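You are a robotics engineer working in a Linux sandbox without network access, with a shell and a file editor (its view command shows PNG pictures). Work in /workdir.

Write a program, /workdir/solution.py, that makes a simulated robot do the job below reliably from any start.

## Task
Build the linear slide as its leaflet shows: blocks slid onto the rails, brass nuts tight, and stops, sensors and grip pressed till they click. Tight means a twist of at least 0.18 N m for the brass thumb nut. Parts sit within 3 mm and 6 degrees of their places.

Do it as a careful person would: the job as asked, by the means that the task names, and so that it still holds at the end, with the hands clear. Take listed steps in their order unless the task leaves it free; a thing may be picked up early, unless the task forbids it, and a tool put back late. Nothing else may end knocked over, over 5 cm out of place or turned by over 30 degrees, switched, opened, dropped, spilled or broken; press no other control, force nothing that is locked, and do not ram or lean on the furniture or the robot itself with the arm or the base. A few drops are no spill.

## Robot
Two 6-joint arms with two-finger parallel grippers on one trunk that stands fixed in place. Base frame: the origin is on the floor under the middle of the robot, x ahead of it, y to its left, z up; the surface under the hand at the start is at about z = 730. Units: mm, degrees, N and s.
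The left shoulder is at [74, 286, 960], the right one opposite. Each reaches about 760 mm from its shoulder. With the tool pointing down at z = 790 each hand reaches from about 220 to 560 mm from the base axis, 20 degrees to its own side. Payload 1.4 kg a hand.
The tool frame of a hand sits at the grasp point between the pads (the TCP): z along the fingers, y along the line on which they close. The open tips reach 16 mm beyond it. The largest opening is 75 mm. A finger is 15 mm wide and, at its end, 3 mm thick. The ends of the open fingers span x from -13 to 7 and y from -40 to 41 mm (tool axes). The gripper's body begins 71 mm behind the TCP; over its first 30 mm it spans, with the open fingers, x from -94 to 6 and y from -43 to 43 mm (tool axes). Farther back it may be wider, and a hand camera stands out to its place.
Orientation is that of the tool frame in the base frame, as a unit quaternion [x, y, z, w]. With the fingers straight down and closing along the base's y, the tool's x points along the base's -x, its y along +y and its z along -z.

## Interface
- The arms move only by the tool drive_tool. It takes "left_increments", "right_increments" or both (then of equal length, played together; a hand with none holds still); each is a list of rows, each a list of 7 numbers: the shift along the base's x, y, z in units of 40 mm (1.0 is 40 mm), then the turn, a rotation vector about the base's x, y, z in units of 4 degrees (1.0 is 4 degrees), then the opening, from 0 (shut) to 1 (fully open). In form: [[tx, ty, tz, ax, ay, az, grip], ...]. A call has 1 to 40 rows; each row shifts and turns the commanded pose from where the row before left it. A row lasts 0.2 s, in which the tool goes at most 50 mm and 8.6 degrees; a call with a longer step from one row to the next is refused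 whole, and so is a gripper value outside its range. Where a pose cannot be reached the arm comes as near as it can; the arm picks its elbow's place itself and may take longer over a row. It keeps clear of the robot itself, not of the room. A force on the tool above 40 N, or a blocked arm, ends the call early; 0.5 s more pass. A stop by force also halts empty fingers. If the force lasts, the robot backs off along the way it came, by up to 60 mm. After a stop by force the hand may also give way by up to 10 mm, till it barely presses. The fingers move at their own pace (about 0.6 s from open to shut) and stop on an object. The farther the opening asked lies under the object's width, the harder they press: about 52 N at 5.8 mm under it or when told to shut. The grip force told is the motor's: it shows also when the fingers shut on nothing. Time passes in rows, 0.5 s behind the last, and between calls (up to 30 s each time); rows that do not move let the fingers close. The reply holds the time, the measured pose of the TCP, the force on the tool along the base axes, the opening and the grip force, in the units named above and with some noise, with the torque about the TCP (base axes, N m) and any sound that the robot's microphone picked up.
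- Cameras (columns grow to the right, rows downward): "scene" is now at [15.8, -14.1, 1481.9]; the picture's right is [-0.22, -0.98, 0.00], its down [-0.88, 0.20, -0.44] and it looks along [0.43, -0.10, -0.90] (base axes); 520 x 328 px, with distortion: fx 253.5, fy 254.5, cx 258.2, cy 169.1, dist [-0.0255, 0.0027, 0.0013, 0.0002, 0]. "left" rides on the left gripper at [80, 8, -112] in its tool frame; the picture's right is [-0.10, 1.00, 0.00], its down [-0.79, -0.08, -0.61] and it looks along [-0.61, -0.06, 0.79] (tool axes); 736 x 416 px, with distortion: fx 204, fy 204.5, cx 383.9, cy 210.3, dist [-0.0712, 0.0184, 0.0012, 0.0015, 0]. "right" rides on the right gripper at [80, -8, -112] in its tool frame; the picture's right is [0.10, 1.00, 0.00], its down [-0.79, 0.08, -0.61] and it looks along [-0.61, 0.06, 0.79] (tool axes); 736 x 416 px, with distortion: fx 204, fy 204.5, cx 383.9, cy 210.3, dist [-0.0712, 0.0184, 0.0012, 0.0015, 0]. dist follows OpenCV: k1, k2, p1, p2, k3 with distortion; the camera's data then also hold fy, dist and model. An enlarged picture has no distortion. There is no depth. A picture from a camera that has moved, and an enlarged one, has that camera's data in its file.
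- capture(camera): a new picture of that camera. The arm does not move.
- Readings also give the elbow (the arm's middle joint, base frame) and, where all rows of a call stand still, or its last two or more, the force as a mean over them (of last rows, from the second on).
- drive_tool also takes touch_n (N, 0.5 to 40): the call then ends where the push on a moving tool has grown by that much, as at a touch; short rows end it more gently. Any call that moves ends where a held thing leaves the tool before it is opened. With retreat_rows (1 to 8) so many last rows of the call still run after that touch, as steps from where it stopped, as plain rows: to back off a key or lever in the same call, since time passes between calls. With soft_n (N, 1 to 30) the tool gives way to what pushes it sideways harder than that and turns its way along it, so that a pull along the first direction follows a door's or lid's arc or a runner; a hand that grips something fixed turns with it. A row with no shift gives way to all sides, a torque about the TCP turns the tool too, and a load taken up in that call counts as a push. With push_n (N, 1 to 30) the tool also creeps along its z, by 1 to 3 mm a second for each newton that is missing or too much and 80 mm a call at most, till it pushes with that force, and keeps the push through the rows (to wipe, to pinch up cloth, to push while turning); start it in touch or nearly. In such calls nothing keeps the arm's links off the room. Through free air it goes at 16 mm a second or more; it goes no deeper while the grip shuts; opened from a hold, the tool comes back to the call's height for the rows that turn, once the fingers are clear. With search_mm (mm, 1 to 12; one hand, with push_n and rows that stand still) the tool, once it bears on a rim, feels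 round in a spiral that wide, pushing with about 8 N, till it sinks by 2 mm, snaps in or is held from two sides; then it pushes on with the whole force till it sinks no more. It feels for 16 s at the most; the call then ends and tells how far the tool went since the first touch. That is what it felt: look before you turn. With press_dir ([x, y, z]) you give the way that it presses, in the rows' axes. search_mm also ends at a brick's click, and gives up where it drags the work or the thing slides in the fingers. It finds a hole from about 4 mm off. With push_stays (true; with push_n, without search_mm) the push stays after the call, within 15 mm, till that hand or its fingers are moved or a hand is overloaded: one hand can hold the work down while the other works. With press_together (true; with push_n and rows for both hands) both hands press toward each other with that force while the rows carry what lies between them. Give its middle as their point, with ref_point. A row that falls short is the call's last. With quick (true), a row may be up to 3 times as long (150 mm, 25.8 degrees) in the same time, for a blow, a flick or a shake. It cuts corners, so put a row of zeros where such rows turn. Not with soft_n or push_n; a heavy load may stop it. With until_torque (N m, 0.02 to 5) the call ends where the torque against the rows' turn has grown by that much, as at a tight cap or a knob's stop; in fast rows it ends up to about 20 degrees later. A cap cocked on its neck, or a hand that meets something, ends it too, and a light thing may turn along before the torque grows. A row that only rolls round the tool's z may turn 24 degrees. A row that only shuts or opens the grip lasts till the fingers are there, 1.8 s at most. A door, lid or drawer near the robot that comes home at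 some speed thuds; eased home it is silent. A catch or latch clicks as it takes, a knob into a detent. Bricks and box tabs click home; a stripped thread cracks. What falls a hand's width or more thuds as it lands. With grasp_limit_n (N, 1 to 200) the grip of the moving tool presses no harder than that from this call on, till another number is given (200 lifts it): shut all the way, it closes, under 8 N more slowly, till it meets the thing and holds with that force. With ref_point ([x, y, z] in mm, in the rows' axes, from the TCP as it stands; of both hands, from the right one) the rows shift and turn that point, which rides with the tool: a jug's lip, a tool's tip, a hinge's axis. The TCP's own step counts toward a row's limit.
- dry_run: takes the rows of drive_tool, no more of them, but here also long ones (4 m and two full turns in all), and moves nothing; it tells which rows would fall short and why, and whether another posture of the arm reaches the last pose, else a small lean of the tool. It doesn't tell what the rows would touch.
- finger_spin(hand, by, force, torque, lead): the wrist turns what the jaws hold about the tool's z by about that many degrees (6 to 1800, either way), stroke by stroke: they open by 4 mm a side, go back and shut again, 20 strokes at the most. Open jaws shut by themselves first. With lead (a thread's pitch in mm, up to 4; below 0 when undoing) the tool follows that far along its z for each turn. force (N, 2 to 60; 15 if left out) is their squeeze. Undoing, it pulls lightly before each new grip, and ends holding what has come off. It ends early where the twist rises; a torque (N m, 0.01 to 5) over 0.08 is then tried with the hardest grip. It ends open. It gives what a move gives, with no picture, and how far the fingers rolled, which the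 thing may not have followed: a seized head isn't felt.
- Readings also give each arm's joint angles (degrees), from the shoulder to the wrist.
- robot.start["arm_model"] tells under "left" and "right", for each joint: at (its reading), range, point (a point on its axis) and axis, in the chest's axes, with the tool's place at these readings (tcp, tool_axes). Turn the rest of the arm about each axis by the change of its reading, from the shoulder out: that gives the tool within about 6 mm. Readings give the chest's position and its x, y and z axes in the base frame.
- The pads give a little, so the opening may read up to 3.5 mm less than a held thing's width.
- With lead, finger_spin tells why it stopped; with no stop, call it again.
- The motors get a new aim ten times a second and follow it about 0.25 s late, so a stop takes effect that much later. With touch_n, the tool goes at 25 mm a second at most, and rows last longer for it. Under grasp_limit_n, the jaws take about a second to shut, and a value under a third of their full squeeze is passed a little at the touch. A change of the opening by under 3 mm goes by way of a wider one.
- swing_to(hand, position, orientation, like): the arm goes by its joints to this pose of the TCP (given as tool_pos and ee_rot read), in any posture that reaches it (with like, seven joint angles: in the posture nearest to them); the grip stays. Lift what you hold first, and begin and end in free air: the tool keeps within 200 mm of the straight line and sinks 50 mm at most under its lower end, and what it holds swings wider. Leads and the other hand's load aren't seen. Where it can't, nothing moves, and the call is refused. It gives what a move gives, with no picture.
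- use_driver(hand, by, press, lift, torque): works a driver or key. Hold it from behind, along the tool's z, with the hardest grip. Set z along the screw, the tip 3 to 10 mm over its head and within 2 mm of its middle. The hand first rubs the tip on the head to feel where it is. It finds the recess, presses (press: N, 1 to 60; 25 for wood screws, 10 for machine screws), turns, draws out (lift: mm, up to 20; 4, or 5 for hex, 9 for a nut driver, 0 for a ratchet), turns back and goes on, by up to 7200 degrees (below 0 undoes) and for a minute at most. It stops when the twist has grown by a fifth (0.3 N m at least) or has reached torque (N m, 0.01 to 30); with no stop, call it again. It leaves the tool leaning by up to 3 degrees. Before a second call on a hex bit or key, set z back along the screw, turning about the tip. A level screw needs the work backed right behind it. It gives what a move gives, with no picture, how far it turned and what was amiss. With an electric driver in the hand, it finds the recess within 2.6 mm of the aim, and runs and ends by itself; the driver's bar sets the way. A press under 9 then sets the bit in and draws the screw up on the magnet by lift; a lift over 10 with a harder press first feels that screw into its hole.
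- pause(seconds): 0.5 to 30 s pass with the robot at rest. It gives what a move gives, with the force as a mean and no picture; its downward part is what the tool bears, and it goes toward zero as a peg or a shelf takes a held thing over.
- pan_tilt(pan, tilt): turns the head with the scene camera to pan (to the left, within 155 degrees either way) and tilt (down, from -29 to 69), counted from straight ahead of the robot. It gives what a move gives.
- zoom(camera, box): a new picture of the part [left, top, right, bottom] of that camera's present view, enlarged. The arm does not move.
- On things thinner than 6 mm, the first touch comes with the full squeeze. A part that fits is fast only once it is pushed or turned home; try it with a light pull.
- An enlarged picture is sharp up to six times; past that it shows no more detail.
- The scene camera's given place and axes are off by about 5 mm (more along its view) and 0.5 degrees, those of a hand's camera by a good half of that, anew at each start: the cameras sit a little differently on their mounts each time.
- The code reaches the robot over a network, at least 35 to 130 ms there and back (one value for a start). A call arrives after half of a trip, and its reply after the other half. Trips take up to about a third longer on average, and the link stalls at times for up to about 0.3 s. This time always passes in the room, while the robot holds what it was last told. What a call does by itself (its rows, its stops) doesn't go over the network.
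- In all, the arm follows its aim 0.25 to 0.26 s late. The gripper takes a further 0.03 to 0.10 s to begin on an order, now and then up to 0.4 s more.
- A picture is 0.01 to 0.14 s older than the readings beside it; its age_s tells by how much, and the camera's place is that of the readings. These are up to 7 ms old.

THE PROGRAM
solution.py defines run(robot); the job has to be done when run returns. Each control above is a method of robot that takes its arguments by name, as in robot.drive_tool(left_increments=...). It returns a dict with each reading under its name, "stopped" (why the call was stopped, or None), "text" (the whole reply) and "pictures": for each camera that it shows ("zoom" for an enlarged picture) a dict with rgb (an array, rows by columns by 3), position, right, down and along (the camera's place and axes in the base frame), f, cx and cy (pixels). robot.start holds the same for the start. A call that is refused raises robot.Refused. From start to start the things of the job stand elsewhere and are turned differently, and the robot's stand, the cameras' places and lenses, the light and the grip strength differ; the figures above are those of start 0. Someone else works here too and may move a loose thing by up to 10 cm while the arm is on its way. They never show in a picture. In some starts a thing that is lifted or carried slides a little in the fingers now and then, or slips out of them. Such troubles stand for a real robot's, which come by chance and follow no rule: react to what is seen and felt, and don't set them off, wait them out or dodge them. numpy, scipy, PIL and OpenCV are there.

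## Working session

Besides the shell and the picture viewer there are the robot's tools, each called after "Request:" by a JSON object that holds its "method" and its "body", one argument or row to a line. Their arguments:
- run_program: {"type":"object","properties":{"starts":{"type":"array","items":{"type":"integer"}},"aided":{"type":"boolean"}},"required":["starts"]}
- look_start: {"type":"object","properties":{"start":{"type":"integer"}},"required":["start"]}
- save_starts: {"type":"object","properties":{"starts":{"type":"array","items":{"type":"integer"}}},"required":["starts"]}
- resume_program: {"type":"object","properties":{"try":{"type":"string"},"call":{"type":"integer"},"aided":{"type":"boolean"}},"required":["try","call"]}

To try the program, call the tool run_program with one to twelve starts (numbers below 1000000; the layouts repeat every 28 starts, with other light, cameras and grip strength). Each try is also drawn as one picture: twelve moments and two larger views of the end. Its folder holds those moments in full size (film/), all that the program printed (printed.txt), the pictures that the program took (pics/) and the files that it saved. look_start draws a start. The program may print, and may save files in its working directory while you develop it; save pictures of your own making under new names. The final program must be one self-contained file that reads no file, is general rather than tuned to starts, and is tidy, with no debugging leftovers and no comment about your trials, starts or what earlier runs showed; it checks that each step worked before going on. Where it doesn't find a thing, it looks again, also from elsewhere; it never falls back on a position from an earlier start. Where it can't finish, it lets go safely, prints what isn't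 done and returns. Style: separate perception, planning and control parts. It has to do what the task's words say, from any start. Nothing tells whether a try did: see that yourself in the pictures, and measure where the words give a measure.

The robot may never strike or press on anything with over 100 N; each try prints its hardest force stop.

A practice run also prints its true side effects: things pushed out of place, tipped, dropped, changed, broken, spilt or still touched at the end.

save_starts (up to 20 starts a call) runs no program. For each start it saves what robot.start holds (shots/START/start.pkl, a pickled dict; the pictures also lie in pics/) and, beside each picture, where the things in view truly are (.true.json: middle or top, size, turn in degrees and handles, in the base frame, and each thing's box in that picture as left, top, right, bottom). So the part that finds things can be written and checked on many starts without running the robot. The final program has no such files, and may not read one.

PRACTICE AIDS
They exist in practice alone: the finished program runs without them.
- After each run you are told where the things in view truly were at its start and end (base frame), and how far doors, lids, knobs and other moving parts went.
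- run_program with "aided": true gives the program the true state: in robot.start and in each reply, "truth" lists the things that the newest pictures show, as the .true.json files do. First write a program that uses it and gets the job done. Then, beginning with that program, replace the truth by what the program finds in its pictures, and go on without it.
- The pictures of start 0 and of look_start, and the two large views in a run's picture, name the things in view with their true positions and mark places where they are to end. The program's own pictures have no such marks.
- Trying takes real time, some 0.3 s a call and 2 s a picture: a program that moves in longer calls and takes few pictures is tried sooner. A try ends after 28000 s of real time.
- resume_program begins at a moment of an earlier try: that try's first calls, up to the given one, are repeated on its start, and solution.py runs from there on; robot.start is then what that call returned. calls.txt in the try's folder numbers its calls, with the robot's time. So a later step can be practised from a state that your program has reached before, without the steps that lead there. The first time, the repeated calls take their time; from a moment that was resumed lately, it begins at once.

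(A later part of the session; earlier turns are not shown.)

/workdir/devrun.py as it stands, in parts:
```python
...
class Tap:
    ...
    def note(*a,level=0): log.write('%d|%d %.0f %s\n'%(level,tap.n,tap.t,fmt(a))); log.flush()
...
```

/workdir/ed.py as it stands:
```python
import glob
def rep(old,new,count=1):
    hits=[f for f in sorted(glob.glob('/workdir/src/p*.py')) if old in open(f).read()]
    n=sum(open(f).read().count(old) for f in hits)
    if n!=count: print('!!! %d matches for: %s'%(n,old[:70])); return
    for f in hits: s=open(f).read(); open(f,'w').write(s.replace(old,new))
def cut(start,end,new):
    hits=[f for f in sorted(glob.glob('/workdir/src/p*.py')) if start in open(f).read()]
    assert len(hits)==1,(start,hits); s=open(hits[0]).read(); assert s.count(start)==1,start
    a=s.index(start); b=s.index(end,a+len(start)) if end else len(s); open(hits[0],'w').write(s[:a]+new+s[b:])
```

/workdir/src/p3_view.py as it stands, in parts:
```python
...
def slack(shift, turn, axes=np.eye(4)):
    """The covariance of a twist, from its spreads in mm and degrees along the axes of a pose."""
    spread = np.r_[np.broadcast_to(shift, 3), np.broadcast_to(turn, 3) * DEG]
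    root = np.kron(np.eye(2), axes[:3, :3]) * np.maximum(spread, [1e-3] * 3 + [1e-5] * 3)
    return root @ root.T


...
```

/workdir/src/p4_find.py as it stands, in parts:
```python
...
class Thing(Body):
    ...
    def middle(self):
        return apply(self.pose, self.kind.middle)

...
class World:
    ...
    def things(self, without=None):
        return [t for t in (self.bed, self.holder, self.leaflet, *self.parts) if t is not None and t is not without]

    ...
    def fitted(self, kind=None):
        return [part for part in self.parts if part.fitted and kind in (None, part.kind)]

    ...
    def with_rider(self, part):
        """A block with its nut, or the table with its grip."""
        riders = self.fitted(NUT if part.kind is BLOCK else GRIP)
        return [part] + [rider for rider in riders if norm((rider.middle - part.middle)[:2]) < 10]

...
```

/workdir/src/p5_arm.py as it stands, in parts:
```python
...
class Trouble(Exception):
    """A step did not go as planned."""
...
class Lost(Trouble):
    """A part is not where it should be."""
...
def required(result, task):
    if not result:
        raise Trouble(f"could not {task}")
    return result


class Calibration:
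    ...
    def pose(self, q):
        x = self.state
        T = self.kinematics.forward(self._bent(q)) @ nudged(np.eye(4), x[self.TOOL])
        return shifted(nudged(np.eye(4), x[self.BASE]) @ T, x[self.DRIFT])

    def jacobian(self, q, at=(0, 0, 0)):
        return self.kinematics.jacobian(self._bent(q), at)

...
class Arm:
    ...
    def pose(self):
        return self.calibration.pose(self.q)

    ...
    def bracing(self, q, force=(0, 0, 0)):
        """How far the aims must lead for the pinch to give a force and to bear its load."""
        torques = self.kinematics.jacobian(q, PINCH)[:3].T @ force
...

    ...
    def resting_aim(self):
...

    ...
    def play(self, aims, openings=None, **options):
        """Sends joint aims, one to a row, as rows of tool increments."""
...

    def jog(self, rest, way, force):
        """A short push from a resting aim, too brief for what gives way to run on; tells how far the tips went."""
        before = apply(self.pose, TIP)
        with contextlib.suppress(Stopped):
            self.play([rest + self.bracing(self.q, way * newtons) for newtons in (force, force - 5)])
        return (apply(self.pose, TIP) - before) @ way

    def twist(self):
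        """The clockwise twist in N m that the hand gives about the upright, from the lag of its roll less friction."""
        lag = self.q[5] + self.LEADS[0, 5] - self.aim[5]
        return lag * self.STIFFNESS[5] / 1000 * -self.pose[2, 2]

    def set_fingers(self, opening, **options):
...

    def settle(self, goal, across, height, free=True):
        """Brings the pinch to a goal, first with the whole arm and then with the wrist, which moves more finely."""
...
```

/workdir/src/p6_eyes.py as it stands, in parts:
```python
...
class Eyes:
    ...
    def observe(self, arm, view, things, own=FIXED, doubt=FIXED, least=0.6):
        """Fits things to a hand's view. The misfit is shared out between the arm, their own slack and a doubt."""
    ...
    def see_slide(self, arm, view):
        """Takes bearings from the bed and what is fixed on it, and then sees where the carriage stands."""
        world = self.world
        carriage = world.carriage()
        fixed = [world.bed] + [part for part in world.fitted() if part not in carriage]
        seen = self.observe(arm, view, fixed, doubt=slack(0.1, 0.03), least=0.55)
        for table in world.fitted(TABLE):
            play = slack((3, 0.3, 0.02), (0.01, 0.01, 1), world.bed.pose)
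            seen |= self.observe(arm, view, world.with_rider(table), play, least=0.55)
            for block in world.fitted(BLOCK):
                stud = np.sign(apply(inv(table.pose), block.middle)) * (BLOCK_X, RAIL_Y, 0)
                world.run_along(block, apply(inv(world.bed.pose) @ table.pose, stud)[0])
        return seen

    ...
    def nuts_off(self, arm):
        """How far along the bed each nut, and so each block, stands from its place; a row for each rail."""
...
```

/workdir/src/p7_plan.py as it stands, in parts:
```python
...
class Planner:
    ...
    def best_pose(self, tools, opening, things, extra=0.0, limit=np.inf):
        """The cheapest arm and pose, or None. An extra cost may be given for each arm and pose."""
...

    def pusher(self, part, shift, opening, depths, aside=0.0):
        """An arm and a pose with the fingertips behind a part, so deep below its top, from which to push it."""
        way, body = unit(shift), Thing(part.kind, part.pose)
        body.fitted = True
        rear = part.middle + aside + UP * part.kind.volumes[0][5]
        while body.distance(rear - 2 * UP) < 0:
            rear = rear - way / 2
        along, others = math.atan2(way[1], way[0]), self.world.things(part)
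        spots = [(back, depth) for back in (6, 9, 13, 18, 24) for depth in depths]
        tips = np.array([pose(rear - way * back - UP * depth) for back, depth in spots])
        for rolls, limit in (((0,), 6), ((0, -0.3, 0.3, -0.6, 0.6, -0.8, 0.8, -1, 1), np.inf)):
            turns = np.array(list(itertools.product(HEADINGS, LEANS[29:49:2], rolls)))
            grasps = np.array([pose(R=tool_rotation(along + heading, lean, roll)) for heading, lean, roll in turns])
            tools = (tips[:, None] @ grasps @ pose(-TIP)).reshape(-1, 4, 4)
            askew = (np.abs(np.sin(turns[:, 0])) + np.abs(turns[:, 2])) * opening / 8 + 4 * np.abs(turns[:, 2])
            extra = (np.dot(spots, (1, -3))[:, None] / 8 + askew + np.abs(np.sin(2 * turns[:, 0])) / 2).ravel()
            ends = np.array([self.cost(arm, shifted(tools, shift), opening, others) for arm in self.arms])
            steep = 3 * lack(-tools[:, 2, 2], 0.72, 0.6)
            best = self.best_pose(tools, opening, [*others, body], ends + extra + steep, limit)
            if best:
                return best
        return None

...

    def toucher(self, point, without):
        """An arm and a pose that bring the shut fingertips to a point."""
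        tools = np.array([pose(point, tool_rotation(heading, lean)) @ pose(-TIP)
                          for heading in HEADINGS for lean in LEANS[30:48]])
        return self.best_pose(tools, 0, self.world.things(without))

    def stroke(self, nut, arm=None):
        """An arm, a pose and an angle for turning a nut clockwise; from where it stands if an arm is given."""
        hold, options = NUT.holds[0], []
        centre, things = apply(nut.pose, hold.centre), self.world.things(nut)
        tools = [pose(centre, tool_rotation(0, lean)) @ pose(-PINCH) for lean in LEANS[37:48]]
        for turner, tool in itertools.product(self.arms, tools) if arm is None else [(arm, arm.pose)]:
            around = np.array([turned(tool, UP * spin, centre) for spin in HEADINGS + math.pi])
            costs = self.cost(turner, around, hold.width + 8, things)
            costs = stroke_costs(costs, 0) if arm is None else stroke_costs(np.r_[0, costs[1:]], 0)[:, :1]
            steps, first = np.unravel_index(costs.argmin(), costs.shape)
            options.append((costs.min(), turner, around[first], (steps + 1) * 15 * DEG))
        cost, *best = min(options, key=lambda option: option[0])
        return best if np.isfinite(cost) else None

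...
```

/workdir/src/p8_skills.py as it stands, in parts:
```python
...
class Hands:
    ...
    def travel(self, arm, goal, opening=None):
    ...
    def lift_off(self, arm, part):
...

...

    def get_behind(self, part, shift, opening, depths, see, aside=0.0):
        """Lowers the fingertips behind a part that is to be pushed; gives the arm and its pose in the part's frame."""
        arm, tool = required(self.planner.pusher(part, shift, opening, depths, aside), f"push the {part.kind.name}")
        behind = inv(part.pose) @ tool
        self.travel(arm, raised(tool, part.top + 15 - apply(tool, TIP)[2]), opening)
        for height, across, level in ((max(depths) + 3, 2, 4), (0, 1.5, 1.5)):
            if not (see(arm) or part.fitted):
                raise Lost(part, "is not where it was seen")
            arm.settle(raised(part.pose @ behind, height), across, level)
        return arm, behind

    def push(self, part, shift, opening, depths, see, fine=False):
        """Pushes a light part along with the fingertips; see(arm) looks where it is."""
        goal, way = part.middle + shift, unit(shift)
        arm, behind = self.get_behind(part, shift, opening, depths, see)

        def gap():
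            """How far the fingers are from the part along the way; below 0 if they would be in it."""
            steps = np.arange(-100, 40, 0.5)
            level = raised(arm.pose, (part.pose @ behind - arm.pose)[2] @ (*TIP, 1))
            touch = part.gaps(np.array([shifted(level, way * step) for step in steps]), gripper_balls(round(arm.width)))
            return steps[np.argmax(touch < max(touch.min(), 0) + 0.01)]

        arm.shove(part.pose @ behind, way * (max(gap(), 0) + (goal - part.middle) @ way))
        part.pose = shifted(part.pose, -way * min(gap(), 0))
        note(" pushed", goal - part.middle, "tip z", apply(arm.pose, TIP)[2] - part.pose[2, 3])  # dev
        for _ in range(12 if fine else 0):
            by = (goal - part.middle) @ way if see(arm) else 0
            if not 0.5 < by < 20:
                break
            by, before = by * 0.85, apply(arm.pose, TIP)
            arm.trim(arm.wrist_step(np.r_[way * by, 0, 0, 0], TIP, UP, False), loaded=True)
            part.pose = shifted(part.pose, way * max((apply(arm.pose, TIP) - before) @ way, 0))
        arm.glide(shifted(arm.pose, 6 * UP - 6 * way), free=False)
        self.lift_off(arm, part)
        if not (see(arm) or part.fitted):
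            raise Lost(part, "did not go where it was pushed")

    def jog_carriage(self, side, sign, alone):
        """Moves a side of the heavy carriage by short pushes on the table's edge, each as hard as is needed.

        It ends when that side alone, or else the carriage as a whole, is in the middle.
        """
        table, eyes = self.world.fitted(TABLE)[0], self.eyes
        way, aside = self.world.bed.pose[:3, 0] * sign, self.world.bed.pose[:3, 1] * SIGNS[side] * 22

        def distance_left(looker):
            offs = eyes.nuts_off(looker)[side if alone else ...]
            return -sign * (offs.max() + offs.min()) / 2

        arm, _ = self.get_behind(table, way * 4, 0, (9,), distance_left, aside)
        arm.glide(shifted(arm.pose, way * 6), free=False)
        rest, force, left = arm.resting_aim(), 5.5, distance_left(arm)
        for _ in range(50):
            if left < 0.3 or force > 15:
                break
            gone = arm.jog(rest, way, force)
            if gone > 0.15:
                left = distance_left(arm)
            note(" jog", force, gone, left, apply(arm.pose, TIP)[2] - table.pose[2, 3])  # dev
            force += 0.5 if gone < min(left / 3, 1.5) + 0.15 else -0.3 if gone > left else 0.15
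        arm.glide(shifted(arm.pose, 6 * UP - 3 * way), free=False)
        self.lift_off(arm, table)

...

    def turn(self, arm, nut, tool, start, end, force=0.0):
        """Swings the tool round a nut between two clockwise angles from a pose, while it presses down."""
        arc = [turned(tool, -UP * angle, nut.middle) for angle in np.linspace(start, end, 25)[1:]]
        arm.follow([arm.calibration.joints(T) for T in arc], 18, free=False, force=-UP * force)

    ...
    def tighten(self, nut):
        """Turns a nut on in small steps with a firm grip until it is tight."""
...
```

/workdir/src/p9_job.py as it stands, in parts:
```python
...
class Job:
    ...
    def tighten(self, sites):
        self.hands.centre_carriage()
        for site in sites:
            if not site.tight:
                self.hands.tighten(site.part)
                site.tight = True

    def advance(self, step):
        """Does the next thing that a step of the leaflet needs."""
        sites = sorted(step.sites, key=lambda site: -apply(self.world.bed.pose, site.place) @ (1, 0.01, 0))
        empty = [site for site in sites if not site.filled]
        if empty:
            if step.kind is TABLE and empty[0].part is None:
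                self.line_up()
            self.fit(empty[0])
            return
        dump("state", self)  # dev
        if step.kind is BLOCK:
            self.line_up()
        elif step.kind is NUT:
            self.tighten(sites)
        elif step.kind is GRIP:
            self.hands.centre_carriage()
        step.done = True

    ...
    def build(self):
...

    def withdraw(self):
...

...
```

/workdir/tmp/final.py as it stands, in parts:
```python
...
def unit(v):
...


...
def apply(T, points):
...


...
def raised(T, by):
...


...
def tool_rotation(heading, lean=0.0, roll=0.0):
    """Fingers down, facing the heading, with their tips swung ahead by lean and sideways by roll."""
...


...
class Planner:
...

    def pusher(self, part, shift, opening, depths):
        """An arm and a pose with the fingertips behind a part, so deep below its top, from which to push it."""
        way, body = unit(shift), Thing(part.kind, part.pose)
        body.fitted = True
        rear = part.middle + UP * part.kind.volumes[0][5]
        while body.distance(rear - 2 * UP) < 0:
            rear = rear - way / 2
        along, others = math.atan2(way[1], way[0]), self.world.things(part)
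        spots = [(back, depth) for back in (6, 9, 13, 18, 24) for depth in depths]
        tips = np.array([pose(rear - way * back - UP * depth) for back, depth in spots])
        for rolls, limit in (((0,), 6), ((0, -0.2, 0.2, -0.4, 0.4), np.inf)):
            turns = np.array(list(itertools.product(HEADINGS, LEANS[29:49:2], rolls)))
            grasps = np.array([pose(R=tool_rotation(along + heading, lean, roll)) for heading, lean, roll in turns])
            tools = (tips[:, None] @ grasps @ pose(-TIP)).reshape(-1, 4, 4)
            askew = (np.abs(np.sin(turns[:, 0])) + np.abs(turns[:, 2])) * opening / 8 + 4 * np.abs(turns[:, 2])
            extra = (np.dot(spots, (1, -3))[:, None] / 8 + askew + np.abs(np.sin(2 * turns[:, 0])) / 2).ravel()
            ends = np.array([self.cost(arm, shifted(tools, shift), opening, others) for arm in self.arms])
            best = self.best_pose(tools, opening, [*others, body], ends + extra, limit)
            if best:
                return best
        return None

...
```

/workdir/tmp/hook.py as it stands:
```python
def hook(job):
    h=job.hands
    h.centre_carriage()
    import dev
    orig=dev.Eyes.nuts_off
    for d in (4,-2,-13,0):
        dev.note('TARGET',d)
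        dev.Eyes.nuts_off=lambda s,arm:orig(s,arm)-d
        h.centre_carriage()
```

```bash
cd /workdir; cat > J <<'E'
#!/bin/bash
./L $1 0 9999 'jog|square|TARGET|TROUBLE|STOPPED|pop|settle' | awk '$3=="square"{sq=$0;seen=1;next} !seen{next} $3=="jog"{printf "%.1f:%.1f/%s ",$4,$5,$6; z=$7; j=1; next} j{print "z",z; print "   "sq; j=0} $3!="settle"{print $0} END{print "\nend",sq}'
E
chmod +x J; ./J 027_start6
```

```text
5.5:3.7/5.7 5.7:-0.6/5.7 6.2:1.6/5.6 6.7:0.8/5.7 7.2:0.5/5.9 7.7:0.7/5.7 8.2:0.4/5.7 8.7:0.3/5.6 9.2:0.5/5.3 9.7:0.4/5.0 10.2:1.0/4.2 10.7:6.0/-1.7 z 1.26
   1199 1958 square [-4.41 -2.33 -1.4 -1.2] -2.9 -0.69
5.5:1.3/3.0 5.7:0.1/3.0 6.2:0.5/3.0 6.7:0.5/3.0 7.2:0.0/3.0 7.7:0.2/2.9 8.2:0.2/2.6 8.7:0.2/2.2 9.2:0.6/1.9 9.7:9.3/-7.8 z 2.20
   1231 1990 square [7.71 8.85 9.3 9.2] 8.6 -0.58
5.5:0.4/8.8 6.0:0.3/8.9 6.5:0.4/8.8 7.0:0.4/8.7 7.5:0.4/8.7 8.0:0.4/8.5 8.5:0.7/8.2 9.0:0.5/7.9 9.5:0.4/7.4 10.0:1.0/7.0 10.5:14.0/7.6 10.2:0.6/7.6 10.7:0.7/7.4 11.2:0.9/7.4 11.7:0.7/7.6 12.2:0.6/7.1 12.7:1.1/6.3 z 1.97
   1270 2014 square [6.04 6.04 6.6 6.6] 6.3 -0.52
1271 2015 HEARD pop
13.2:5.4/0.7 12.9:1.1/0.3 12.6:2.9/-0.5 z 7.14
   1284 2032 square [-18.54 -16.52 -15.8 -15.7] -17.2 -0.64
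5.5:2.0/16.5 5.7:1.8/16.3 5.8:-0.1/16.3 6.3:0.2/16.2 6.8:0.1/16.2 7.3:0.3/16.1 7.8:0.2/15.9 8.3:0.2/15.5 8.8:0.3/14.9 9.3:1.4/13.7 9.8:8.6/4.7 9.5:0.1/4.7 10.0:0.4/4.2 10.5:0.4/4.0 11.0:0.7/3.2 11.5:2.0/1.2 11.2:-0.1/1.2 11.7:0.7/0.6 11.4:0.0/0.6 11.9:0.3/0.0 z 3.18
   1329 2065 square [-1.35 0.72 1.3 1.1] -0.1 -0.64
1329 2065 TARGET 4
5.5:2.3/4.0 5.7:0.0/4.0 6.2:0.4/4.1 6.7:0.3/4.0 7.2:0.3/3.8 7.7:0.8/3.6 8.2:0.6/3.3 8.7:0.7/2.5 9.2:1.1/1.4 9.3:0.5/1.0 9.4:0.5/0.4 9.6:4.3/-4.0 z 0.68
   1371 2104 square [7.79 8.96 9.2 9.0] 8.6 -0.44
5.5:0.6/5.0 6.0:0.3/4.9 6.5:0.5/4.9 7.0:0.5/4.9 7.5:0.4/4.8 8.0:0.5/4.8 8.5:1.0/4.6 9.0:0.8/4.3 9.5:0.7/3.9 10.0:6.9/-3.1 z -0.18
   1405 2136 square [-1.67 0.54 1.1 1.2] -0.2 -0.56
5.5:2.0/4.4 5.7:0.2/4.3 6.2:0.8/4.2 6.7:0.3/4.2 7.2:0.3/4.2 7.7:0.3/4.1 8.2:0.4/4.0 8.7:0.6/3.6 9.2:0.4/3.3 9.7:7.6/-4.4 z 1.84
   1439 2167 square [8.27 9.41 9.7 9.5] 9.2 -0.45
5.5:0.7/5.5 6.0:1.1/5.3 6.5:0.4/5.3 7.0:0.6/5.4 7.5:0.5/5.3 8.0:0.6/5.2 8.5:0.7/5.2 9.0:0.6/4.9 9.5:0.3/4.5 10.0:0.3/4.1 10.5:11.7/7.4 10.2:0.5/7.3 10.7:0.9/7.2 11.2:0.5/6.9 11.7:0.7/6.6 12.2:0.9/6.2 12.7:10.4/-2.4 z 6.22
   1486 2206 square [-17.02 -14.92 -14.4 -14.3] -15.8 -0.40
5.5:0.0/19.5 6.0:0.5/19.6 6.5:0.3/19.6 7.0:0.0/19.6 7.5:0.4/19.3 8.0:0.3/19.2 8.5:0.1/19.2 9.0:0.8/18.4 9.5:3.8/14.0 9.7:4.2/9.5 9.8:0.0/9.5 10.3:1.3/8.1 10.8:6.7/1.1 10.5:-0.0/1.1 11.0:0.3/0.8 11.5:0.3/0.5 12.0:12.1/0.6 11.7:-0.0/0.6 12.2:0.4/-11.2 z 3.01
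   1537 2255 square [15.5 16.29 16.47 16.1] 16.1 -0.48
5.5:0.6/12.6 6.0:0.7/12.7 6.5:0.4/12.6 7.0:0.4/12.6 7.5:0.4/12.5 8.0:0.4/12.2 8.5:0.4/11.8 9.0:1.4/10.6 9.5:6.3/3.6 9.2:0.6/3.0 9.7:1.9/1.5 9.4:0.5/1.1 9.9:0.5/0.7 10.1:0.7/0.2 z 2.05
   1575 2281 square [3.36 3.94 4.1 4.1] 3.9 -0.47
1575 2281 TARGET -2
5.5:4.2/5.4 5.7:0.5/5.2 6.2:0.7/5.3 6.7:0.5/5.1 7.2:0.5/5.1 7.7:0.5/5.2 8.2:0.3/5.0 8.7:0.6/4.8 9.2:0.4/4.7 9.7:0.5/4.4 10.2:0.5/3.7 10.7:9.3/-6.0 z 1.93
   1617 2318 square [-10.44 -8.36 -7.7 -7.5] -9.1 -0.63
5.5:0.7/6.9 6.0:0.6/6.6 6.5:-0.2/6.6 7.0:0.3/6.6 7.5:-0.1/6.6 8.0:0.4/6.1 8.5:-0.0/6.1 9.0:0.4/5.6 9.5:8.6/-3.3 z -0.57
   1643 2341 square [0.95 0.94 1.7 1.7] 1.3 -0.60
5.5:2.8/9.7 5.7:0.4/9.5 6.2:0.4/9.3 6.7:0.7/9.0 7.2:0.9/8.9 7.7:0.9/8.3 8.2:2.0/7.1 8.3:0.6/6.8 8.8:1.1/6.3 9.3:0.7/6.0 9.8:0.8/5.8 10.3:1.0/5.5 10.8:6.8/-1.0 z -2.79
   1682 2370 square [-4.5 -2.29 -1.9 -1.82] -3.2 -0.46
5.5:0.6/1.2 6.0:0.0/1.2 6.5:0.2/1.3 7.0:0.2/1.0 7.5:0.1/1.0 8.0:0.6/0.6 8.2:-0.0/0.6 8.7:0.6/0.1 z -3.52
   1703 2387 square [-3.27 -1.07 -0.6 -0.5] -1.9 -0.47
1703 2387 TARGET -13
5.5:3.4/11.4 5.7:0.5/11.4 6.2:0.8/11.1 6.7:0.6/11.1 7.2:0.7/10.8 7.7:0.8/10.5 8.2:0.7/10.3 8.7:0.4/10.0 9.2:3.1/7.1 9.3:0.7/6.8 9.8:0.6/6.5 10.3:0.7/6.1 10.8:0.8/5.7 11.3:0.8/5.3 11.8:0.7/4.8 12.3:8.6/-3.5 z -6.85
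   1751 2422 square [-18.4 -16.2 -15.65 -16.83] -17.1 -0.44
5.5:4.6/4.6 5.7:1.4/4.6 6.2:2.4/4.3 6.3:1.9/4.1 6.5:1.7/4.4 6.6:0.5/4.2 7.1:0.2/4.0 7.6:0.5/4.3 8.1:0.4/4.0 8.6:0.4/4.2 9.1:0.4/4.2 9.6:0.8/3.6 10.1:0.2/3.6 10.6:0.6/3.3 11.1:3.7/-0.1 z -1.93
   1792 2450 square [-11.91 -10.16 -8.2 -8.5] -10.2 -1.43
5.5:3.1/2.6 5.2:0.1/2.6 5.7:0.6/2.3 6.2:0.6/2.2 6.7:0.5/2.0 7.2:0.6/1.7 7.7:0.9/1.2 7.8:0.9/0.2 z -5.98
   1815 2468 square [-13.85 -11.92 -11.4 -11.5] -12.6 -0.46
1815 2468 TARGET 0
5.5:0.2/13.7 6.0:0.4/13.7 6.5:0.6/13.6 7.0:0.3/13.5 7.5:0.1/13.5 8.0:0.5/12.6 8.5:3.8/8.8 8.7:0.3/8.4 9.2:0.5/8.1 9.7:0.5/7.7 10.2:3.1/4.4 10.3:1.1/3.0 10.8:4.0/-1.4 z -0.15
   1857 2507 square [1.62 3.48 3.6 3.6] 2.8 -0.40
5.5:4.1/2.8 5.2:0.3/2.7 5.7:0.5/2.6 6.2:2.1/2.6 6.3:0.5/2.7 6.8:0.5/2.7 7.3:0.7/2.7 7.8:0.9/2.7 8.3:0.7/2.7 8.8:0.6/2.7 9.3:0.3/2.6 9.8:0.9/2.4 10.3:1.3/1.9 10.5:0.7/1.9 11.0:1.0/1.5 11.2:0.7/1.3 11.3:0.5/1.0 11.4:0.7/0.5 11.2:23.2/-9.9 z 13.78
   1913 2554 square [-11.56 -9.47 -9. -9.2] -10.3 -0.48
5.5:0.9/10.1 6.0:0.6/10.1 6.5:0.2/10.0 7.0:0.3/10.0 7.5:0.0/10.0 8.0:0.5/9.7 8.5:0.2/9.5 9.0:-0.0/9.5 9.5:2.6/6.9 9.7:0.2/6.4 10.2:5.1/0.8 9.8:0.1/0.8 10.3:0.5/0.1 
end 1945 2578 square [-1.33 0.68 1.1 0.7] -0.2 -0.39
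```

```bash
cd /workdir; ./L 027_start6 1255 1264 'see table|measure|jog' | cut -c1-120; grep -n "^def locate(" -A62 src/p3_view.py
```

```text
1256 2006 see table 1 0.93 136 [-0.05 0.4 0.0] [0.0 -0.0 0.0] chi 0
1256 2006 measure nut 0.76 67 [-0.16 -0.0 -0.0] [-0. 0. 0.]
1256 2006 measure nut 0.00 0 [0. 0. 0.] [0. 0. 0.]
1256 2006 measure nut 0.94 38 [0.05 0.0 0.0] [-0. 0. 0.]
1256 2006 measure nut 0.85 99 [0.27 -0.2 -0.0] [0. 0.0 0.]
1256 2006 jog 10.00 0.99 7.0 -0.38
1258 2007 see table 1 0.62 155 [-0.13 -0.7 0.] [0. -0.0 -0.0] chi 0
1258 2007 measure nut 0.20 67 [0.06 -0.0 -0.0] [-0. 0. 0.]
1258 2007 measure nut 0.00 0 [0. 0. 0.] [0. 0. 0.]
1258 2007 measure nut 0.32 12 [-0. -0. -0.] [0. -0. -0.]
1258 2007 measure nut 0.22 100 [-0.13 0.1 0.0] [0. -0. 0.]
1258 2007 jog 10.50 13.98 7.6 2.22
1260 2008 see table 1 0.58 156 [-0.03 0.0 0.0] [0. -0.0 0.0] chi 0
1260 2008 measure nut 0.28 68 [0.05 -0.0 -0.0] [-0. 0. -0.]
1260 2008 measure nut 0.00 0 [0. 0. 0.] [0. 0. 0.]
1260 2008 measure nut 0.32 12 [-0. 0. 0.] [0. 0. -0.]
1260 2008 measure nut 0.20 99 [-0. 0.06 0.0] [0. 0. -0.]
1260 2008 jog 10.20 0.55 7.6 2.38
1262 2009 see table 1 0.57 157 [-0.01 0.1 0.0] [0. -0.0 0.0] chi 0
1262 2009 measure nut 0.30 66 [0.01 0. -0.] [-0. -0. 0.]
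1262 2009 measure nut 0.00 0 [0. 0. 0.] [0. 0. 0.]
1262 2009 measure nut 0.41 14 [0. -0.02 -0.] [0. -0. -0.]
1262 2009 measure nut 0.19 99 [-0.09 0.1 0.0] [0. -0. 0.]
1262 2009 jog 10.70 0.71 7.4 2.68
1264 2010 see table 1 0.55 154 [-0.03 -0.0 0.0] [0. -0.0 -0.0] chi 0
1264 2010 measure nut 0.29 66 [0.04 -0.0 -0.0] [-0. 0. 0.]
1264 2010 measure nut 0.00 0 [0. 0. 0.] [0. 0. 0.]
1264 2010 measure nut 0.39 15 [0.01 -0.0 0.] [0. -0. -0.]
1264 2010 measure nut 0.24 99 [0.03 0.0 0.0] [0. 0. 0.]
1264 2010 jog 11.20 0.89 7.4 2.44
239:def locate(view, bodies, others, about, cov):
240-    """Fits bodies, which move as one by a twist of the given covariance, to a view."""
241-    samples = edge_samples(view, bodies, others)
242-    if len(samples[0]) < 8:
243-        return Fit(about, np.zeros(6), cov)
244-    rates = pixel_rates(view, samples[0], about)
245-    mean = rates.mean(0)
246-    spread = mean @ cov @ mean.T + 0.3 * np.eye(2)
247-    gain = cov @ mean.T @ np.linalg.inv(spread)
248-    rest = math.sqrt(max(np.einsum("nij,jk,nik->", rates, cov - gain @ mean @ cov, rates) / len(rates), 0))
249-    reaches = [reach for reach in (16, 10, 6) if reach < 3 * rest] + [4, 2.5]
250-    best = None
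251-    for shift in likely_shifts(view, samples, spread):
252-        fit = align(view, samples, about, cov, gain @ shift, reaches)
253-        if best is None or fit.support > best.support + 0.01:
254-            best = fit
255-        if best.support > 0.88:
256-            break
257-    if norm(mean @ best.twist) > 4:
258-        points, tangents, weights = edge_samples(view, [body.moved(best.motion) for body in bodies], others)
259-        if len(points) < 8:
260-            return Fit(about, np.zeros(6), cov)
261-        samples = (apply(inv(best.motion), points), tangents @ best.motion[:3, :3], weights)
262-    return improved(view, samples, about, cov, align(view, samples, about, cov, best.twist, [2.5, 2]))
```

```bash
cd /workdir && cat runs/024_start{4,5,6,10}/log.txt | grep 'see table' | awk '{printf "%.1f\n",$6-0.049}' | sort | uniq -c | tr '\n' ' '; cat > tmp/e.py <<'E'
from ed import *
rep("""    def pusher(self, part, shift, opening, depths, aside=0.0):""","""    def pusher(self, part, shift, opening, depths):""")
rep("rear = part.middle + aside + UP * part.kind.volumes[0][5]","rear = part.middle + UP * part.kind.volumes[0][5]")
cut("    def get_behind(self, part, shift","        def gap():",'''    def push(self, part, shift, opening, depths, see, fine=False):
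        """Pushes a part along with the fingertips; see(arm) looks where it is."""
        arm, tool = required(self.planner.pusher(part, shift, opening, depths), f"push the {part.kind.name}")
        behind, goal, way = inv(part.pose) @ tool, part.middle + shift, unit(shift)
        self.travel(arm, raised(tool, part.top + 15 - apply(tool, TIP)[2]), opening)
        for height, across, level in ((max(depths) + 3, 2, 4), (0, 1.5, 1.5)):
            if not (see(arm) or part.fitted):
                raise Lost(part, "is not where it was seen")
            arm.settle(raised(part.pose @ behind, height), across, level)

''')
cut("    def jog_carriage(self, side","    def turn(self, arm, nut",'''    def walk_carriage(self):
        """Takes the carriage by its post and rocks it to the middle. Pushed straight, it would stick and then dart."""
        world, eyes = self.world, self.eyes
        handle, along = world.with_rider(world.fitted(TABLE)[0])[-1], world.bed.pose[:3, 0]
        hold = handle.kind.holds[0]
        arm, tool = required(self.planner.toucher(apply(handle.pose, hold.centre), handle, hold.width + 8),
                             "take the carriage")
        grasp = inv(handle.pose) @ tool
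        self.travel(arm, raised(tool, 35), hold.width + 10)
        for height, across, level in ((18, 2, 4), (0, 1.0, 2)):
            offs = eyes.nuts_off(arm)
            arm.settle(raised(handle.pose @ grasp, height), across, level)
        arm.set_fingers(0)
        force, left = 1.0, -(offs.max() + offs.min()) / 2
        for _ in range(40):
            arm.rock(along * math.copysign(force, left))
            offs = eyes.nuts_off(arm)
            before, left = left, -(offs.max() + offs.min()) / 2
            note(" jog", force, before - left, left, apply(arm.pose, TIP)[2] - handle.pose[2, 3])  # dev
            if abs(left) < 0.35 or force > 7:
                break
            force = 1.0 if before * left < 0 else force + 0.4 * (abs(before) - abs(left) < min(abs(left) / 2, 1))
        arm.set_fingers(hold.width + 10)
        self.lift_off(arm, handle)

    def centre_carriage(self):
        for allowed in (1.5, 1.9, 2.3, 2.7):
            if np.abs(self.eyes.nuts_off(self.working)).max() < allowed:
                return
            self.walk_carriage()
        raise Trouble("could not bring the carriage to the middle")

''')
cut("    def jog(self, rest","    def twist(self):",'''    def rock(self, force):
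        """Twists what the fingers hold to and fro about the upright, ending anticlockwise, while they give a force."""
        rest = self.resting_aim() + self.bracing(self.q, force)
        twist = self.kinematics.jacobian(self.q)[5] * 500 / self.STIFFNESS
        with contextlib.suppress(Stopped):
            self.play([rest + way * twist for way in (-1, -1, 1, 1)] + [rest])

''')
cut("    def toucher(self, point","    def stroke(self",'''    def toucher(self, point, without, opening=0):
        """An arm and a pose that bring the fingertips to a point."""
        tools = np.array([pose(point, tool_rotation(heading, lean)) @ pose(-TIP)
                          for heading in HEADINGS for lean in LEANS[30:48]])
        return self.best_pose(tools, opening, self.world.things(without))

''')
rep("""            play = slack((3, 0.3, 0.02), (0.01, 0.01, 1), world.bed.pose)
            seen |= self.observe(arm, view, world.with_rider(table), play, least=0.55)
""","""            near, far = (slack((play, 0.3, 0.02), (0.01, 0.01, 1), world.bed.pose) for play in (3, 12))
            seen |= (self.observe(arm, view, world.with_rider(table), near, least=0.7)
                     or self.observe(arm, view, carriage, far, least=0.6))
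""")
E
PYTHONPATH=. python tmp/e.py; sed -i 's/(4,-2,-13,0)/(5,-2,0)/' tmp/hook.py
```

```text
      4 -0.0       2 0.2      54 0.8     499 0.9      18 1.0 
```

Request:
{"method": "resume_program", "body": {
  "try": "024_start6",
  "call": 1153
}}

```text
start 6: the program ran to its end; ended at 2095 s after 199 calls; force stops 0; side effects: none; picture: runs/028_start6/film.png
truly, at the start (base frame, mm): slide bed middle [555.0, 78.0, 742.0], turned -90.0 degrees; slide rail middle [430.0, 133.0, 737.0], turned -85.0 degrees; slide rail middle [341.0, 188.0, 737.0], turned 82.0 degrees; runner block middle [560.0, -227.0, 751.0], turned 77.0 degrees; runner block middle [631.0, -262.0, 751.0], turned 63.0 degrees; runner block middle [427.0, -267.0, 751.0], turned -87.0 degrees; runner block middle [406.0, -116.0, 751.0], turned -129.0 degrees; slide table middle [648.0, 365.0, 748.0], turned 83.0 degrees; white scale bar middle [520.0, 371.0, 737.0], turned 104.0 degrees; brass thumb nut middle [379.0, 14.0, 737.0], turned -66.0 degrees; red end stop middle [626.0, -161.0, 749.0], turned 53.0 degrees; brass thumb nut middle [325.0, 44.0, 737.0], turned -160.0 degrees; red end stop middle [339.0, -307.0, 749.0], turned -5.0 degrees; brass thumb nut middle [430.0, -17.0, 737.0], turned 179.0 degrees; red end stop middle [725.0, -165.0, 749.0], turned 14.0 degrees; brass thumb nut middle [341.0, -181.0, 737.0], turned -60.0 degrees
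truly, at the end (base frame, mm): slide bed middle [555.0, 78.0, 742.0], turned -90.0 degrees; slide rail middle [591.0, 78.0, 751.0], turned -90.0 degrees; slide rail middle [519.0, 78.0, 751.0], turned 90.0 degrees; runner block middle [519.0, 108.0, 767.0], turned -90.0 degrees; runner block middle [591.0, 48.0, 767.0], turned 89.0 degrees; runner block middle [519.0, 50.0, 767.0], turned -90.0 degrees; runner block middle [591.0, 104.0, 767.0], turned -90.0 degrees; slide table middle [556.0, 78.0, 786.0], turned 88.0 degrees; white scale bar middle [520.0, 371.0, 737.0], turned 104.0 degrees; brass thumb nut middle [519.0, 108.0, 783.0], turned 8.0 degrees; red end stop middle [591.0, -8.0, 755.0], turned 69.0 degrees; brass thumb nut middle [591.0, 48.0, 784.0], turned -61.0 degrees; red end stop middle [519.0, 164.0, 755.0], turned 10.0 degrees; brass thumb nut middle [519.0, 50.0, 783.0], turned -95.0 degrees; red end stop middle [519.0, -8.0, 755.0], turned 59.0 degrees; brass thumb nut middle [591.0, 104.0, 783.0], turned 15.0 degrees
nt call last):
  File "/workdir/devrun.py", line 45, in go
    try: main(tap)
         ~~~~^^^^^
  File "solution.py", line 15, in <lambda>
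    p=open(f).read().strip(); devrun.go(robot,lambda r:again(p,r),int(p[-8:-4]))
                                                       ~~~~~^^^^^
  File "solution.py", line 8, in again
    g={}; exec(open('/workdir/tmp/hook.py').read(),g); return g['hook'](job)
                                                              ~~~~~~~~~^^^^^
  File "<string>", line 9, in hook
  File "/workdir/src/p8_skills.py", line 252, in centre_carriage
    raise Trouble("could not bring the carriage to the middle")
dev.Trouble: could not bring the carriage to the middle

calls 1352 sim 2095 real 294
```

```bash
cd /workdir; ./J 028_start6 | cut -c1-600 | head -30
```

```text
1.0:-0.2/-5.2 1.4:-0.0/-5.2 1.8:-0.3/-4.9 2.2:-0.2/-4.7 2.6:-0.2/-4.5 3.0:-0.3/-4.2 3.4:-0.3/-3.9 3.8:-0.4/-3.4 4.2:-0.2/-3.2 4.6:-0.4/-2.7 5.0:-0.7/-2.1 5.4:-0.5/-1.6 5.8:-0.8/-0.8 5.8:-0.8/-0.0 z 23.98
   1193 1945 square [-1.53 0.53 1.7 1.3] 0.0 -0.87
1193 1945 TARGET 5
1.0:0.1/4.6 1.4:0.2/4.4 1.8:0.4/4.0 2.2:0.4/3.6 2.6:0.6/3.0 3.0:0.8/2.1 3.4:0.9/1.2 3.4:1.0/0.3 z 23.58
   1226 1974 square [2.99 5.2 6.8 6.61] 4.8 -1.34
1.0:0.2/0.0 z 24.37
   1237 1986 square [2.84 5.09 7.2 7.0] 5.0 -1.89
1237 1986 TARGET -2
1.0:-0.1/-6.8 1.4:-0.3/-6.6 1.8:-0.2/-6.4 2.2:-0.3/-6.0 2.6:-0.3/-5.7 3.0:-0.4/-5.4 3.4:-0.3/-5.0 3.8:-0.5/-4.6 4.2:-0.5/-4.1 4.6:-0.7/-3.5 5.0:-0.8/-2.6 5.4:-1.0/-1.6 5.4:-0.8/-0.8 5.4:-0.6/-0.2 z 24.36
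   1281 2025 square [-3.28 -1.04 0.1 0.0] -1.6 -1.09
1.0:-0.3/0.0 z 21.89
   1291 2036 square [-3.83 -1.53 0.0 -0.0] -1.8 -1.47
1291 2036 TARGET 0
1.0:-0.1/1.9 1.4:0.4/1.5 1.8:0.4/1.1 2.2:0.5/0.7 2.2:0.6/0.1 z 22.19
   1315 2057 square [-1.93 0.17 1.7 1.5] -0.0 -1.26
1.0:0.3/-0.1 z 23.35
   1328 2070 square [-1.98 0.33 2.4 2.1] 0.2 -1.86
1.0:0.1/-0.2 z 23.93
   1343 2085 square [-2. 0.35 2.72 2.4] 0.3 -2.10
1.0:-0.2/-0.0 
end 1350 2092 square [-1.96 0.42 2.1 1.4] 0.1 -1.67
```

```bash
cd /workdir && ./L 028_start6 0 1400 'square|jog' | awk '$3=="square"{printf "%s ",$NF} $3=="jog"{printf "j "}'
```

```text
-0.96 -1.03 -1.08 -0.95 j -1.03 j -1.04 j -1.04 j -1.06 j -1.03 j -1.03 j -1.04 j -1.04 j -1.04 j -1.02 j -1.05 j -1.01 j -0.97 j -0.87 -0.85 -0.91 -0.94 -1.00 j -1.13 j -1.16 j -1.20 j -1.22 j -1.34 j -1.37 j -1.36 j -1.37 -1.34 -1.37 -1.88 j -1.89 -1.90 -1.86 -1.88 -1.65 j -1.36 j -1.33 j -1.35 j -1.33 j -1.30 j -1.32 j -1.33 j -1.36 j -1.36 j -1.38 j -1.23 j -1.18 j -1.14 j -1.11 -1.09 -1.13 -1.35 j -1.47 -1.48 -1.45 -1.47 -1.35 j -1.34 j -1.30 j -1.34 j -1.36 j -1.38 -1.26 -1.26 -1.87 j -1.91 -1.86 -1.88 -2.06 j -2.08 -2.10 -2.10 -1.67 j 
```

```bash
cd /workdir && cat > tmp/e.py <<'E'
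from ed import *
cut("        force, left = 1.0, -(offs","        arm.set_fingers(hold.width + 10)",'''        force = 1.5
        for _ in range(40):
            left, worst = -(offs.max() + offs.min()) / 2, np.abs(offs).max()
            arm.rock(along * math.copysign(force, left), np.mean(offs[1] - offs[0]) / (2 * RAIL_Y))
            offs = eyes.nuts_off(arm)
            before, left = left, -(offs.max() + offs.min()) / 2
            note(" jog", force, before - left, left, apply(arm.pose, TIP)[2] - handle.pose[2, 3])  # dev
            if (abs(left) < 0.4 and np.abs(offs).max() > min(worst - 0.1, 1)) or force > 7:
                break
            slow = abs(before) - abs(left) < min(abs(left) / 2, 0.8)
            force = 1.0 if before * left < 0.2 else force + 0.5 * slow
''')
rep("(abs(left) < 0.4 and np.abs(offs).max() > min(worst - 0.1, 1))","(abs(left) < 0.4 and not 1 < np.abs(offs).max() < worst - 0.1)")
cut("    def rock(self, force","    def twist(self):",'''    def rock(self, force, turn):
        """Twists what the fingers hold to and fro about the upright while they give a force, and ends at a turn."""
        rest = self.resting_aim() + self.bracing(self.q, force)
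        way = self.kinematics.jacobian(self.q)[5] * self.STIFFNESS[5] / self.STIFFNESS * np.sign(turn)
        with contextlib.suppress(Stopped):
            self.play([rest + way * angle * DEG for angle in (-3, -3, 3, 3, min(abs(turn) / DEG, 2))])

''')
rep("""        self.hands.centre_carriage()
        for site in sites:
            if not site.tight:
                self.hands.tighten(site.part)
                site.tight = True
""","""        for site in sites:
            if not site.tight:
                self.hands.tighten(site.part)
                site.tight = True
        self.hands.centre_carriage(1.5)
""")
rep("""        elif step.kind is GRIP:
            self.hands.centre_carriage()
""","""        elif step.kind in (GRIP, BAR):
            self.hands.centre_carriage(2.3)
""")
cut("    def centre_carriage(self):","    def turn(self, arm, nut",'''    def centre_carriage(self, allowed):
        for limit in np.linspace(allowed, 3, 4):
            if np.abs(self.eyes.nuts_off(self.working)).max() < limit:
                return
            self.walk_carriage()
        raise Trouble("could not bring the carriage to the middle")

''')
E
PYTHONPATH=. python tmp/e.py; cat > tmp/hook.py <<'E'
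def hook(job):
    h=job.hands
    job.build()
    import dev
    orig=dev.Eyes.nuts_off
    for d in (4,0):
        dev.note('TARGET',d)
        dev.Eyes.nuts_off=lambda s,arm:orig(s,arm)-d
        h.centre_carriage(2)
    job.withdraw()
E
```

```text
(no output)
```

Request:
{"method": "resume_program", "body": {
  "try": "024_start6",
  "call": 1153
}}

```text
start 6: the program ran to its end; ended at 2323 s after 373 calls; force stops 0; side effects: none; picture: runs/029_start6/film.png
truly, at the start (base frame, mm): slide bed middle [555.0, 78.0, 742.0], turned -90.0 degrees; slide rail middle [430.0, 133.0, 737.0], turned -85.0 degrees; slide rail middle [341.0, 188.0, 737.0], turned 82.0 degrees; runner block middle [560.0, -227.0, 751.0], turned 77.0 degrees; runner block middle [631.0, -262.0, 751.0], turned 63.0 degrees; runner block middle [427.0, -267.0, 751.0], turned -87.0 degrees; runner block middle [406.0, -116.0, 751.0], turned -129.0 degrees; slide table middle [648.0, 365.0, 748.0], turned 83.0 degrees; white scale bar middle [520.0, 371.0, 737.0], turned 104.0 degrees; brass thumb nut middle [379.0, 14.0, 737.0], turned -66.0 degrees; red end stop middle [626.0, -161.0, 749.0], turned 53.0 degrees; brass thumb nut middle [325.0, 44.0, 737.0], turned -160.0 degrees; red end stop middle [339.0, -307.0, 749.0], turned -5.0 degrees; brass thumb nut middle [430.0, -17.0, 737.0], turned 179.0 degrees; red end stop middle [725.0, -165.0, 749.0], turned 14.0 degrees; brass thumb nut middle [341.0, -181.0, 737.0], turned -60.0 degrees
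truly, at the end (base frame, mm): slide bed middle [555.0, 78.0, 742.0], turned -90.0 degrees; slide rail middle [591.0, 78.0, 751.0], turned -90.0 degrees; slide rail middle [519.0, 78.0, 751.0], turned 90.0 degrees; runner block middle [518.0, 108.0, 767.0], turned -90.0 degrees; runner block middle [591.0, 48.0, 767.0], turned 90.0 degrees; runner block middle [519.0, 50.0, 767.0], turned -90.0 degrees; slide table middle [555.0, 78.0, 786.0], turned 88.0 degrees; white scale bar middle [483.0, 78.0, 751.0], turned -90.0 degrees; brass thumb nut middle [518.0, 108.0, 783.0], turned -1.0 degrees; red end stop middle [591.0, -8.0, 755.0], turned 69.0 degrees; brass thumb nut middle [591.0, 48.0, 783.0], turned -140.0 degrees; red end stop middle [519.0, 164.0, 755.0], turned 10.0 degrees; brass thumb nut middle [519.0, 50.0, 783.0], turned -142.0 degrees; red end stop middle [519.0, -8.0, 755.0], turned 59.0 degrees; brass thumb nut middle [590.0, 104.0, 783.0], turned -15.0 degrees; red end stop middle [591.0, 164.0, 755.0], turned 179.0 degrees
calls 1526 sim 2323 real 542
```

```bash
cd /workdir; ./J 029_start6 | cut -c1-600 | head -30;  ./L 029_start6 0 1900 'square|jog|SITE' | awk '$3=="square"{printf "%s ",$NF} $3=="jog"{printf "j "} $3=="SITE"{printf "%s ",$4}'
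```

```text
1.5:-0.4/-5.1 2.0:-0.1/-5.0 2.5:-0.5/-4.5 3.0:-0.3/-4.1 3.5:-0.4/-3.7 4.0:-0.7/-3.0 4.5:-0.9/-2.0 4.5:-1.2/-0.8 4.5:-6.2/5.2 1.0:-0.0/5.2 1.5:0.2/5.0 2.0:0.4/4.6 2.5:0.5/4.2 3.0:0.8/3.3 3.0:0.8/2.5 3.0:0.8/1.8 3.5:1.1/0.6 3.5:1.2/-0.4 1.0:-0.2/-0.2 1.0:-0.2/-0.1 1.0:-0.3/0.2 z 24.29
   1267 2039 square [-2.2 0.34 1.7 1.62] -0.2 -1.39
1.5:0.4/0.0 1.0:0.1/-0.1 z 24.24
   1279 2051 square [-1.73 0.74 2.3 2.1] 0.2 -1.53
1368 2155 HEARD pop
1405 2205 TARGET 4
1.5:0.1/3.7 2.0:-0.0/3.7 2.5:-0.0/3.7 3.0:0.1/3.7 3.5:0.1/3.6 4.0:0.5/3.0 4.5:0.7/2.4 5.0:4.8/-2.4 1.0:-0.2/-2.2 1.5:-0.2/-2.0 2.0:-0.1/-1.9 2.5:-0.3/-1.6 3.0:-0.6/-1.0 3.0:-0.7/-0.3 3.0:-0.6/0.2 z 10.21
   1454 2251 square [1.26 3.69 6.2 5.9] 3.6 -2.14
1.5:-0.1/0.3 z 14.75
   1471 2268 square [1.21 3.62 6.0 5.8] 3.6 -2.09
1.5:0.0/0.3 z 12.56
   1481 2280 square [1.21 3.68 6.0 5.7] 3.5 -2.10
1481 2280 TARGET 0
1.5:0.1/-3.6 2.0:-0.1/-3.5 2.5:-0.2/-3.3 3.0:-0.5/-2.7 3.5:-0.5/-2.3 4.0:-0.6/-1.7 4.5:-2.9/1.1 1.0:-0.0/1.2 1.5:-0.1/1.3 2.0:0.1/1.1 2.5:-0.0/1.1 3.0:0.0/1.1 3.5:0.3/0.8 4.0:0.4/0.4 4.0:0.5/0.0 1.0:0.0/-0.0 
end 1524 2317 square [-2. 0.52 2.16 1.6] 0.0 -1.46
-2.50 -2.59 -2.61 -1.77 j -1.79 j -1.69 j -1.75 j -1.76 j -1.73 j -1.67 j -1.60 j -1.39 j -1.60 j -1.95 j -1.91 j -1.81 j -1.45 j -1.55 j -1.53 j -1.43 j -1.44 j -1.44 j -1.36 j -1.33 j -1.36 -1.39 -1.36 -1.43 j -1.43 j -1.53 grip -1.52 blue yellow scale -1.36 -1.35 -1.46 -1.47 -1.42 j -1.41 j -1.40 j -1.37 j -1.34 j -1.21 j -1.22 j -1.88 j -1.68 j -1.43 j -1.40 j -1.41 j -1.56 j -1.79 j -2.03 j -2.08 -2.14 -2.14 -2.11 j -2.12 -2.09 -2.11 -2.08 j -2.10 -2.12 -2.10 -2.10 -2.08 j -2.01 j -1.90 j -2.01 j -2.01 j -2.00 j -1.50 j -1.45 j -1.45 j -1.45 j -1.40 j -1.40 j -1.34 j -1.37 j -1.44 j -1.45 j -1.46 
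```

```bash
cd /workdir && ./L 029_start6 1340 1380 'SITE|LEG|HEARD|dipped|landed|rub|sunk|seated| in |pressed|force|offer' | cut -c1-150; cat > tmp/e.py <<'E'
from ed import *
rep("for limit in np.linspace(allowed, 3, 4):","for limit in (allowed, 2.5, 2.8, 3.2):")
rep("self.hands.centre_carriage(2.3)","self.hands.centre_carriage(2.5)")
rep("self.hands.centre_carriage(1.5)","self.hands.centre_carriage(1.6)")
rep("""            slow = abs(before) - abs(left) < min(abs(left) / 2, 0.8)
            force = 1.0 if before * left < 0.2 else force + 0.5 * slow
""","""            slow = abs(before) - abs(left) < min(abs(left) / 2, 0.6 if force < 3.2 else 0.25)
            force = 1.0 if before * left < 0.2 else force + 0.5 * slow
""")
rep("""        force = 1.5
        for _ in range(40):""","""        force = 1.5
        for _ in range(50):""")
E
PYTHONPATH=. python tmp/e.py; rm tmp/hook.py
```

```text
1342 2119 seated blue sensor [0.18 -0.25 0.4] 0.44
1342 2119 SITE yellow sensor [50. 73. 14.]
1342 2119 LEG yellow(374,360,742|152,0|0.96) left site cost 8.9 hold [0. 4.5 20.5] x head 62 0 lean 40 40 [624.56 34.23 744.]
1359 2145 offer [-4.53 4.63 -11.2] [0.3 2.3 0.4] across 3.10
1360 2146 offer [-3.02 3.5 -6.19] [0.1 2. 0.4] across 2.74
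1361 2147 offer [-3.64 1.72 -6.8] [-0.3 2.1 0.0] across 1.72
1362 2149 offer [-1.66 1.03 -5.8] [-0.3 1.6 -0.1] across 0.11
1363 2149 offer [-1.44 0.8 -4.23] [-0.3 1.6 -0.1] across 0.20
1365 2152 sunk [0.5 0.21 0.9] 0
1366 2152 in [1.18 -0.36 1.5] [0.8 -1.8 0.0]
1367 2154 HEARD snap
1367 2154 force 10 [0.2, 0.8, 10.9] [0.11 5.16 2.7 6.4 -1.2 -0.0] [627.8 34.2 760.1]
1368 2155 HEARD pop
1368 2155 pressed 10 False [628.82 34.4 766.36]
1370 2159 force 15 [0.2, -0.5, 0.9] [0.06 7.44 3.6 10.9 -2.3 -0.0] [629.6 33.9 765.2]
1371 2160 pressed 15 False [629.66 34.13 763.7]
1373 2163 force 20 [3.6, -2.5, 0.2] [0.03 10.17 5.6 13.2 -3.3 -0.0] [629.4 34.4 765.2]
1374 2165 HEARD snap
1374 2165 pressed 20 True [629.23 34.2 766.14]
1377 2168 seated yellow sensor [0.08 0.05 0.3] 0.33
1377 2168 SITE scale bar [0. -73. 14.]
1377 2168 LEG scale (517,377,736|104,0|0.77) left site cost 3.5 hold [0. 0. 11.] y head 104 -90 lean 0 -0 [478.56 84.21 744.]
```

```bash
cd /workdir && for r in 023_start0 023_start1 023_start7 024_start4 024_start5 024_start6 024_start10 025_start6 027_start6; do echo -n "$r: "; ./L $r 0 9999 'SITE|HEARD' | awk '$3=="SITE"{k=substr($4,1,3)} $3=="HEARD"{$1=$2=$3="";gsub(/ +/," ");printf "%s:%s; ",k,$0}'; echo; done
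```

```text
023_start0: sto: snap; sto: snap; sto: snap; sto: snap; gri: snap; blu: snap; yel: snap; 
023_start1: sto: snap; sto: snap; sto: snap; sto: snap; gri: snap; blu: snap; yel: snap; 
023_start7: sto: snap; sto: snap; sto: snap; sto: snap; gri: snap; yel: snap; blu: snap; 
024_start4: sto: snap; sto: snap; sto: snap; sto: snap; gri: snap; blu: snap; yel: snap; 
024_start5: sto: snap; sto: snap; sto: snap; sto: snap; gri: snap; blu: snap; yel: snap; 
024_start6: sto: snap; sto: snap; sto: snap; sto: snap; gri: snap; blu: snap; yel: snap; yel: pop; yel: snap; 
024_start10: sto: snap; sto: snap; sto: snap; sto: snap; gri: snap; blu: snap; yel: pop; yel: snap; yel: pop; yel: snap; yel: pop; yel: snap; 
025_start6: : pop; 
027_start6: : pop; : snap; 
```

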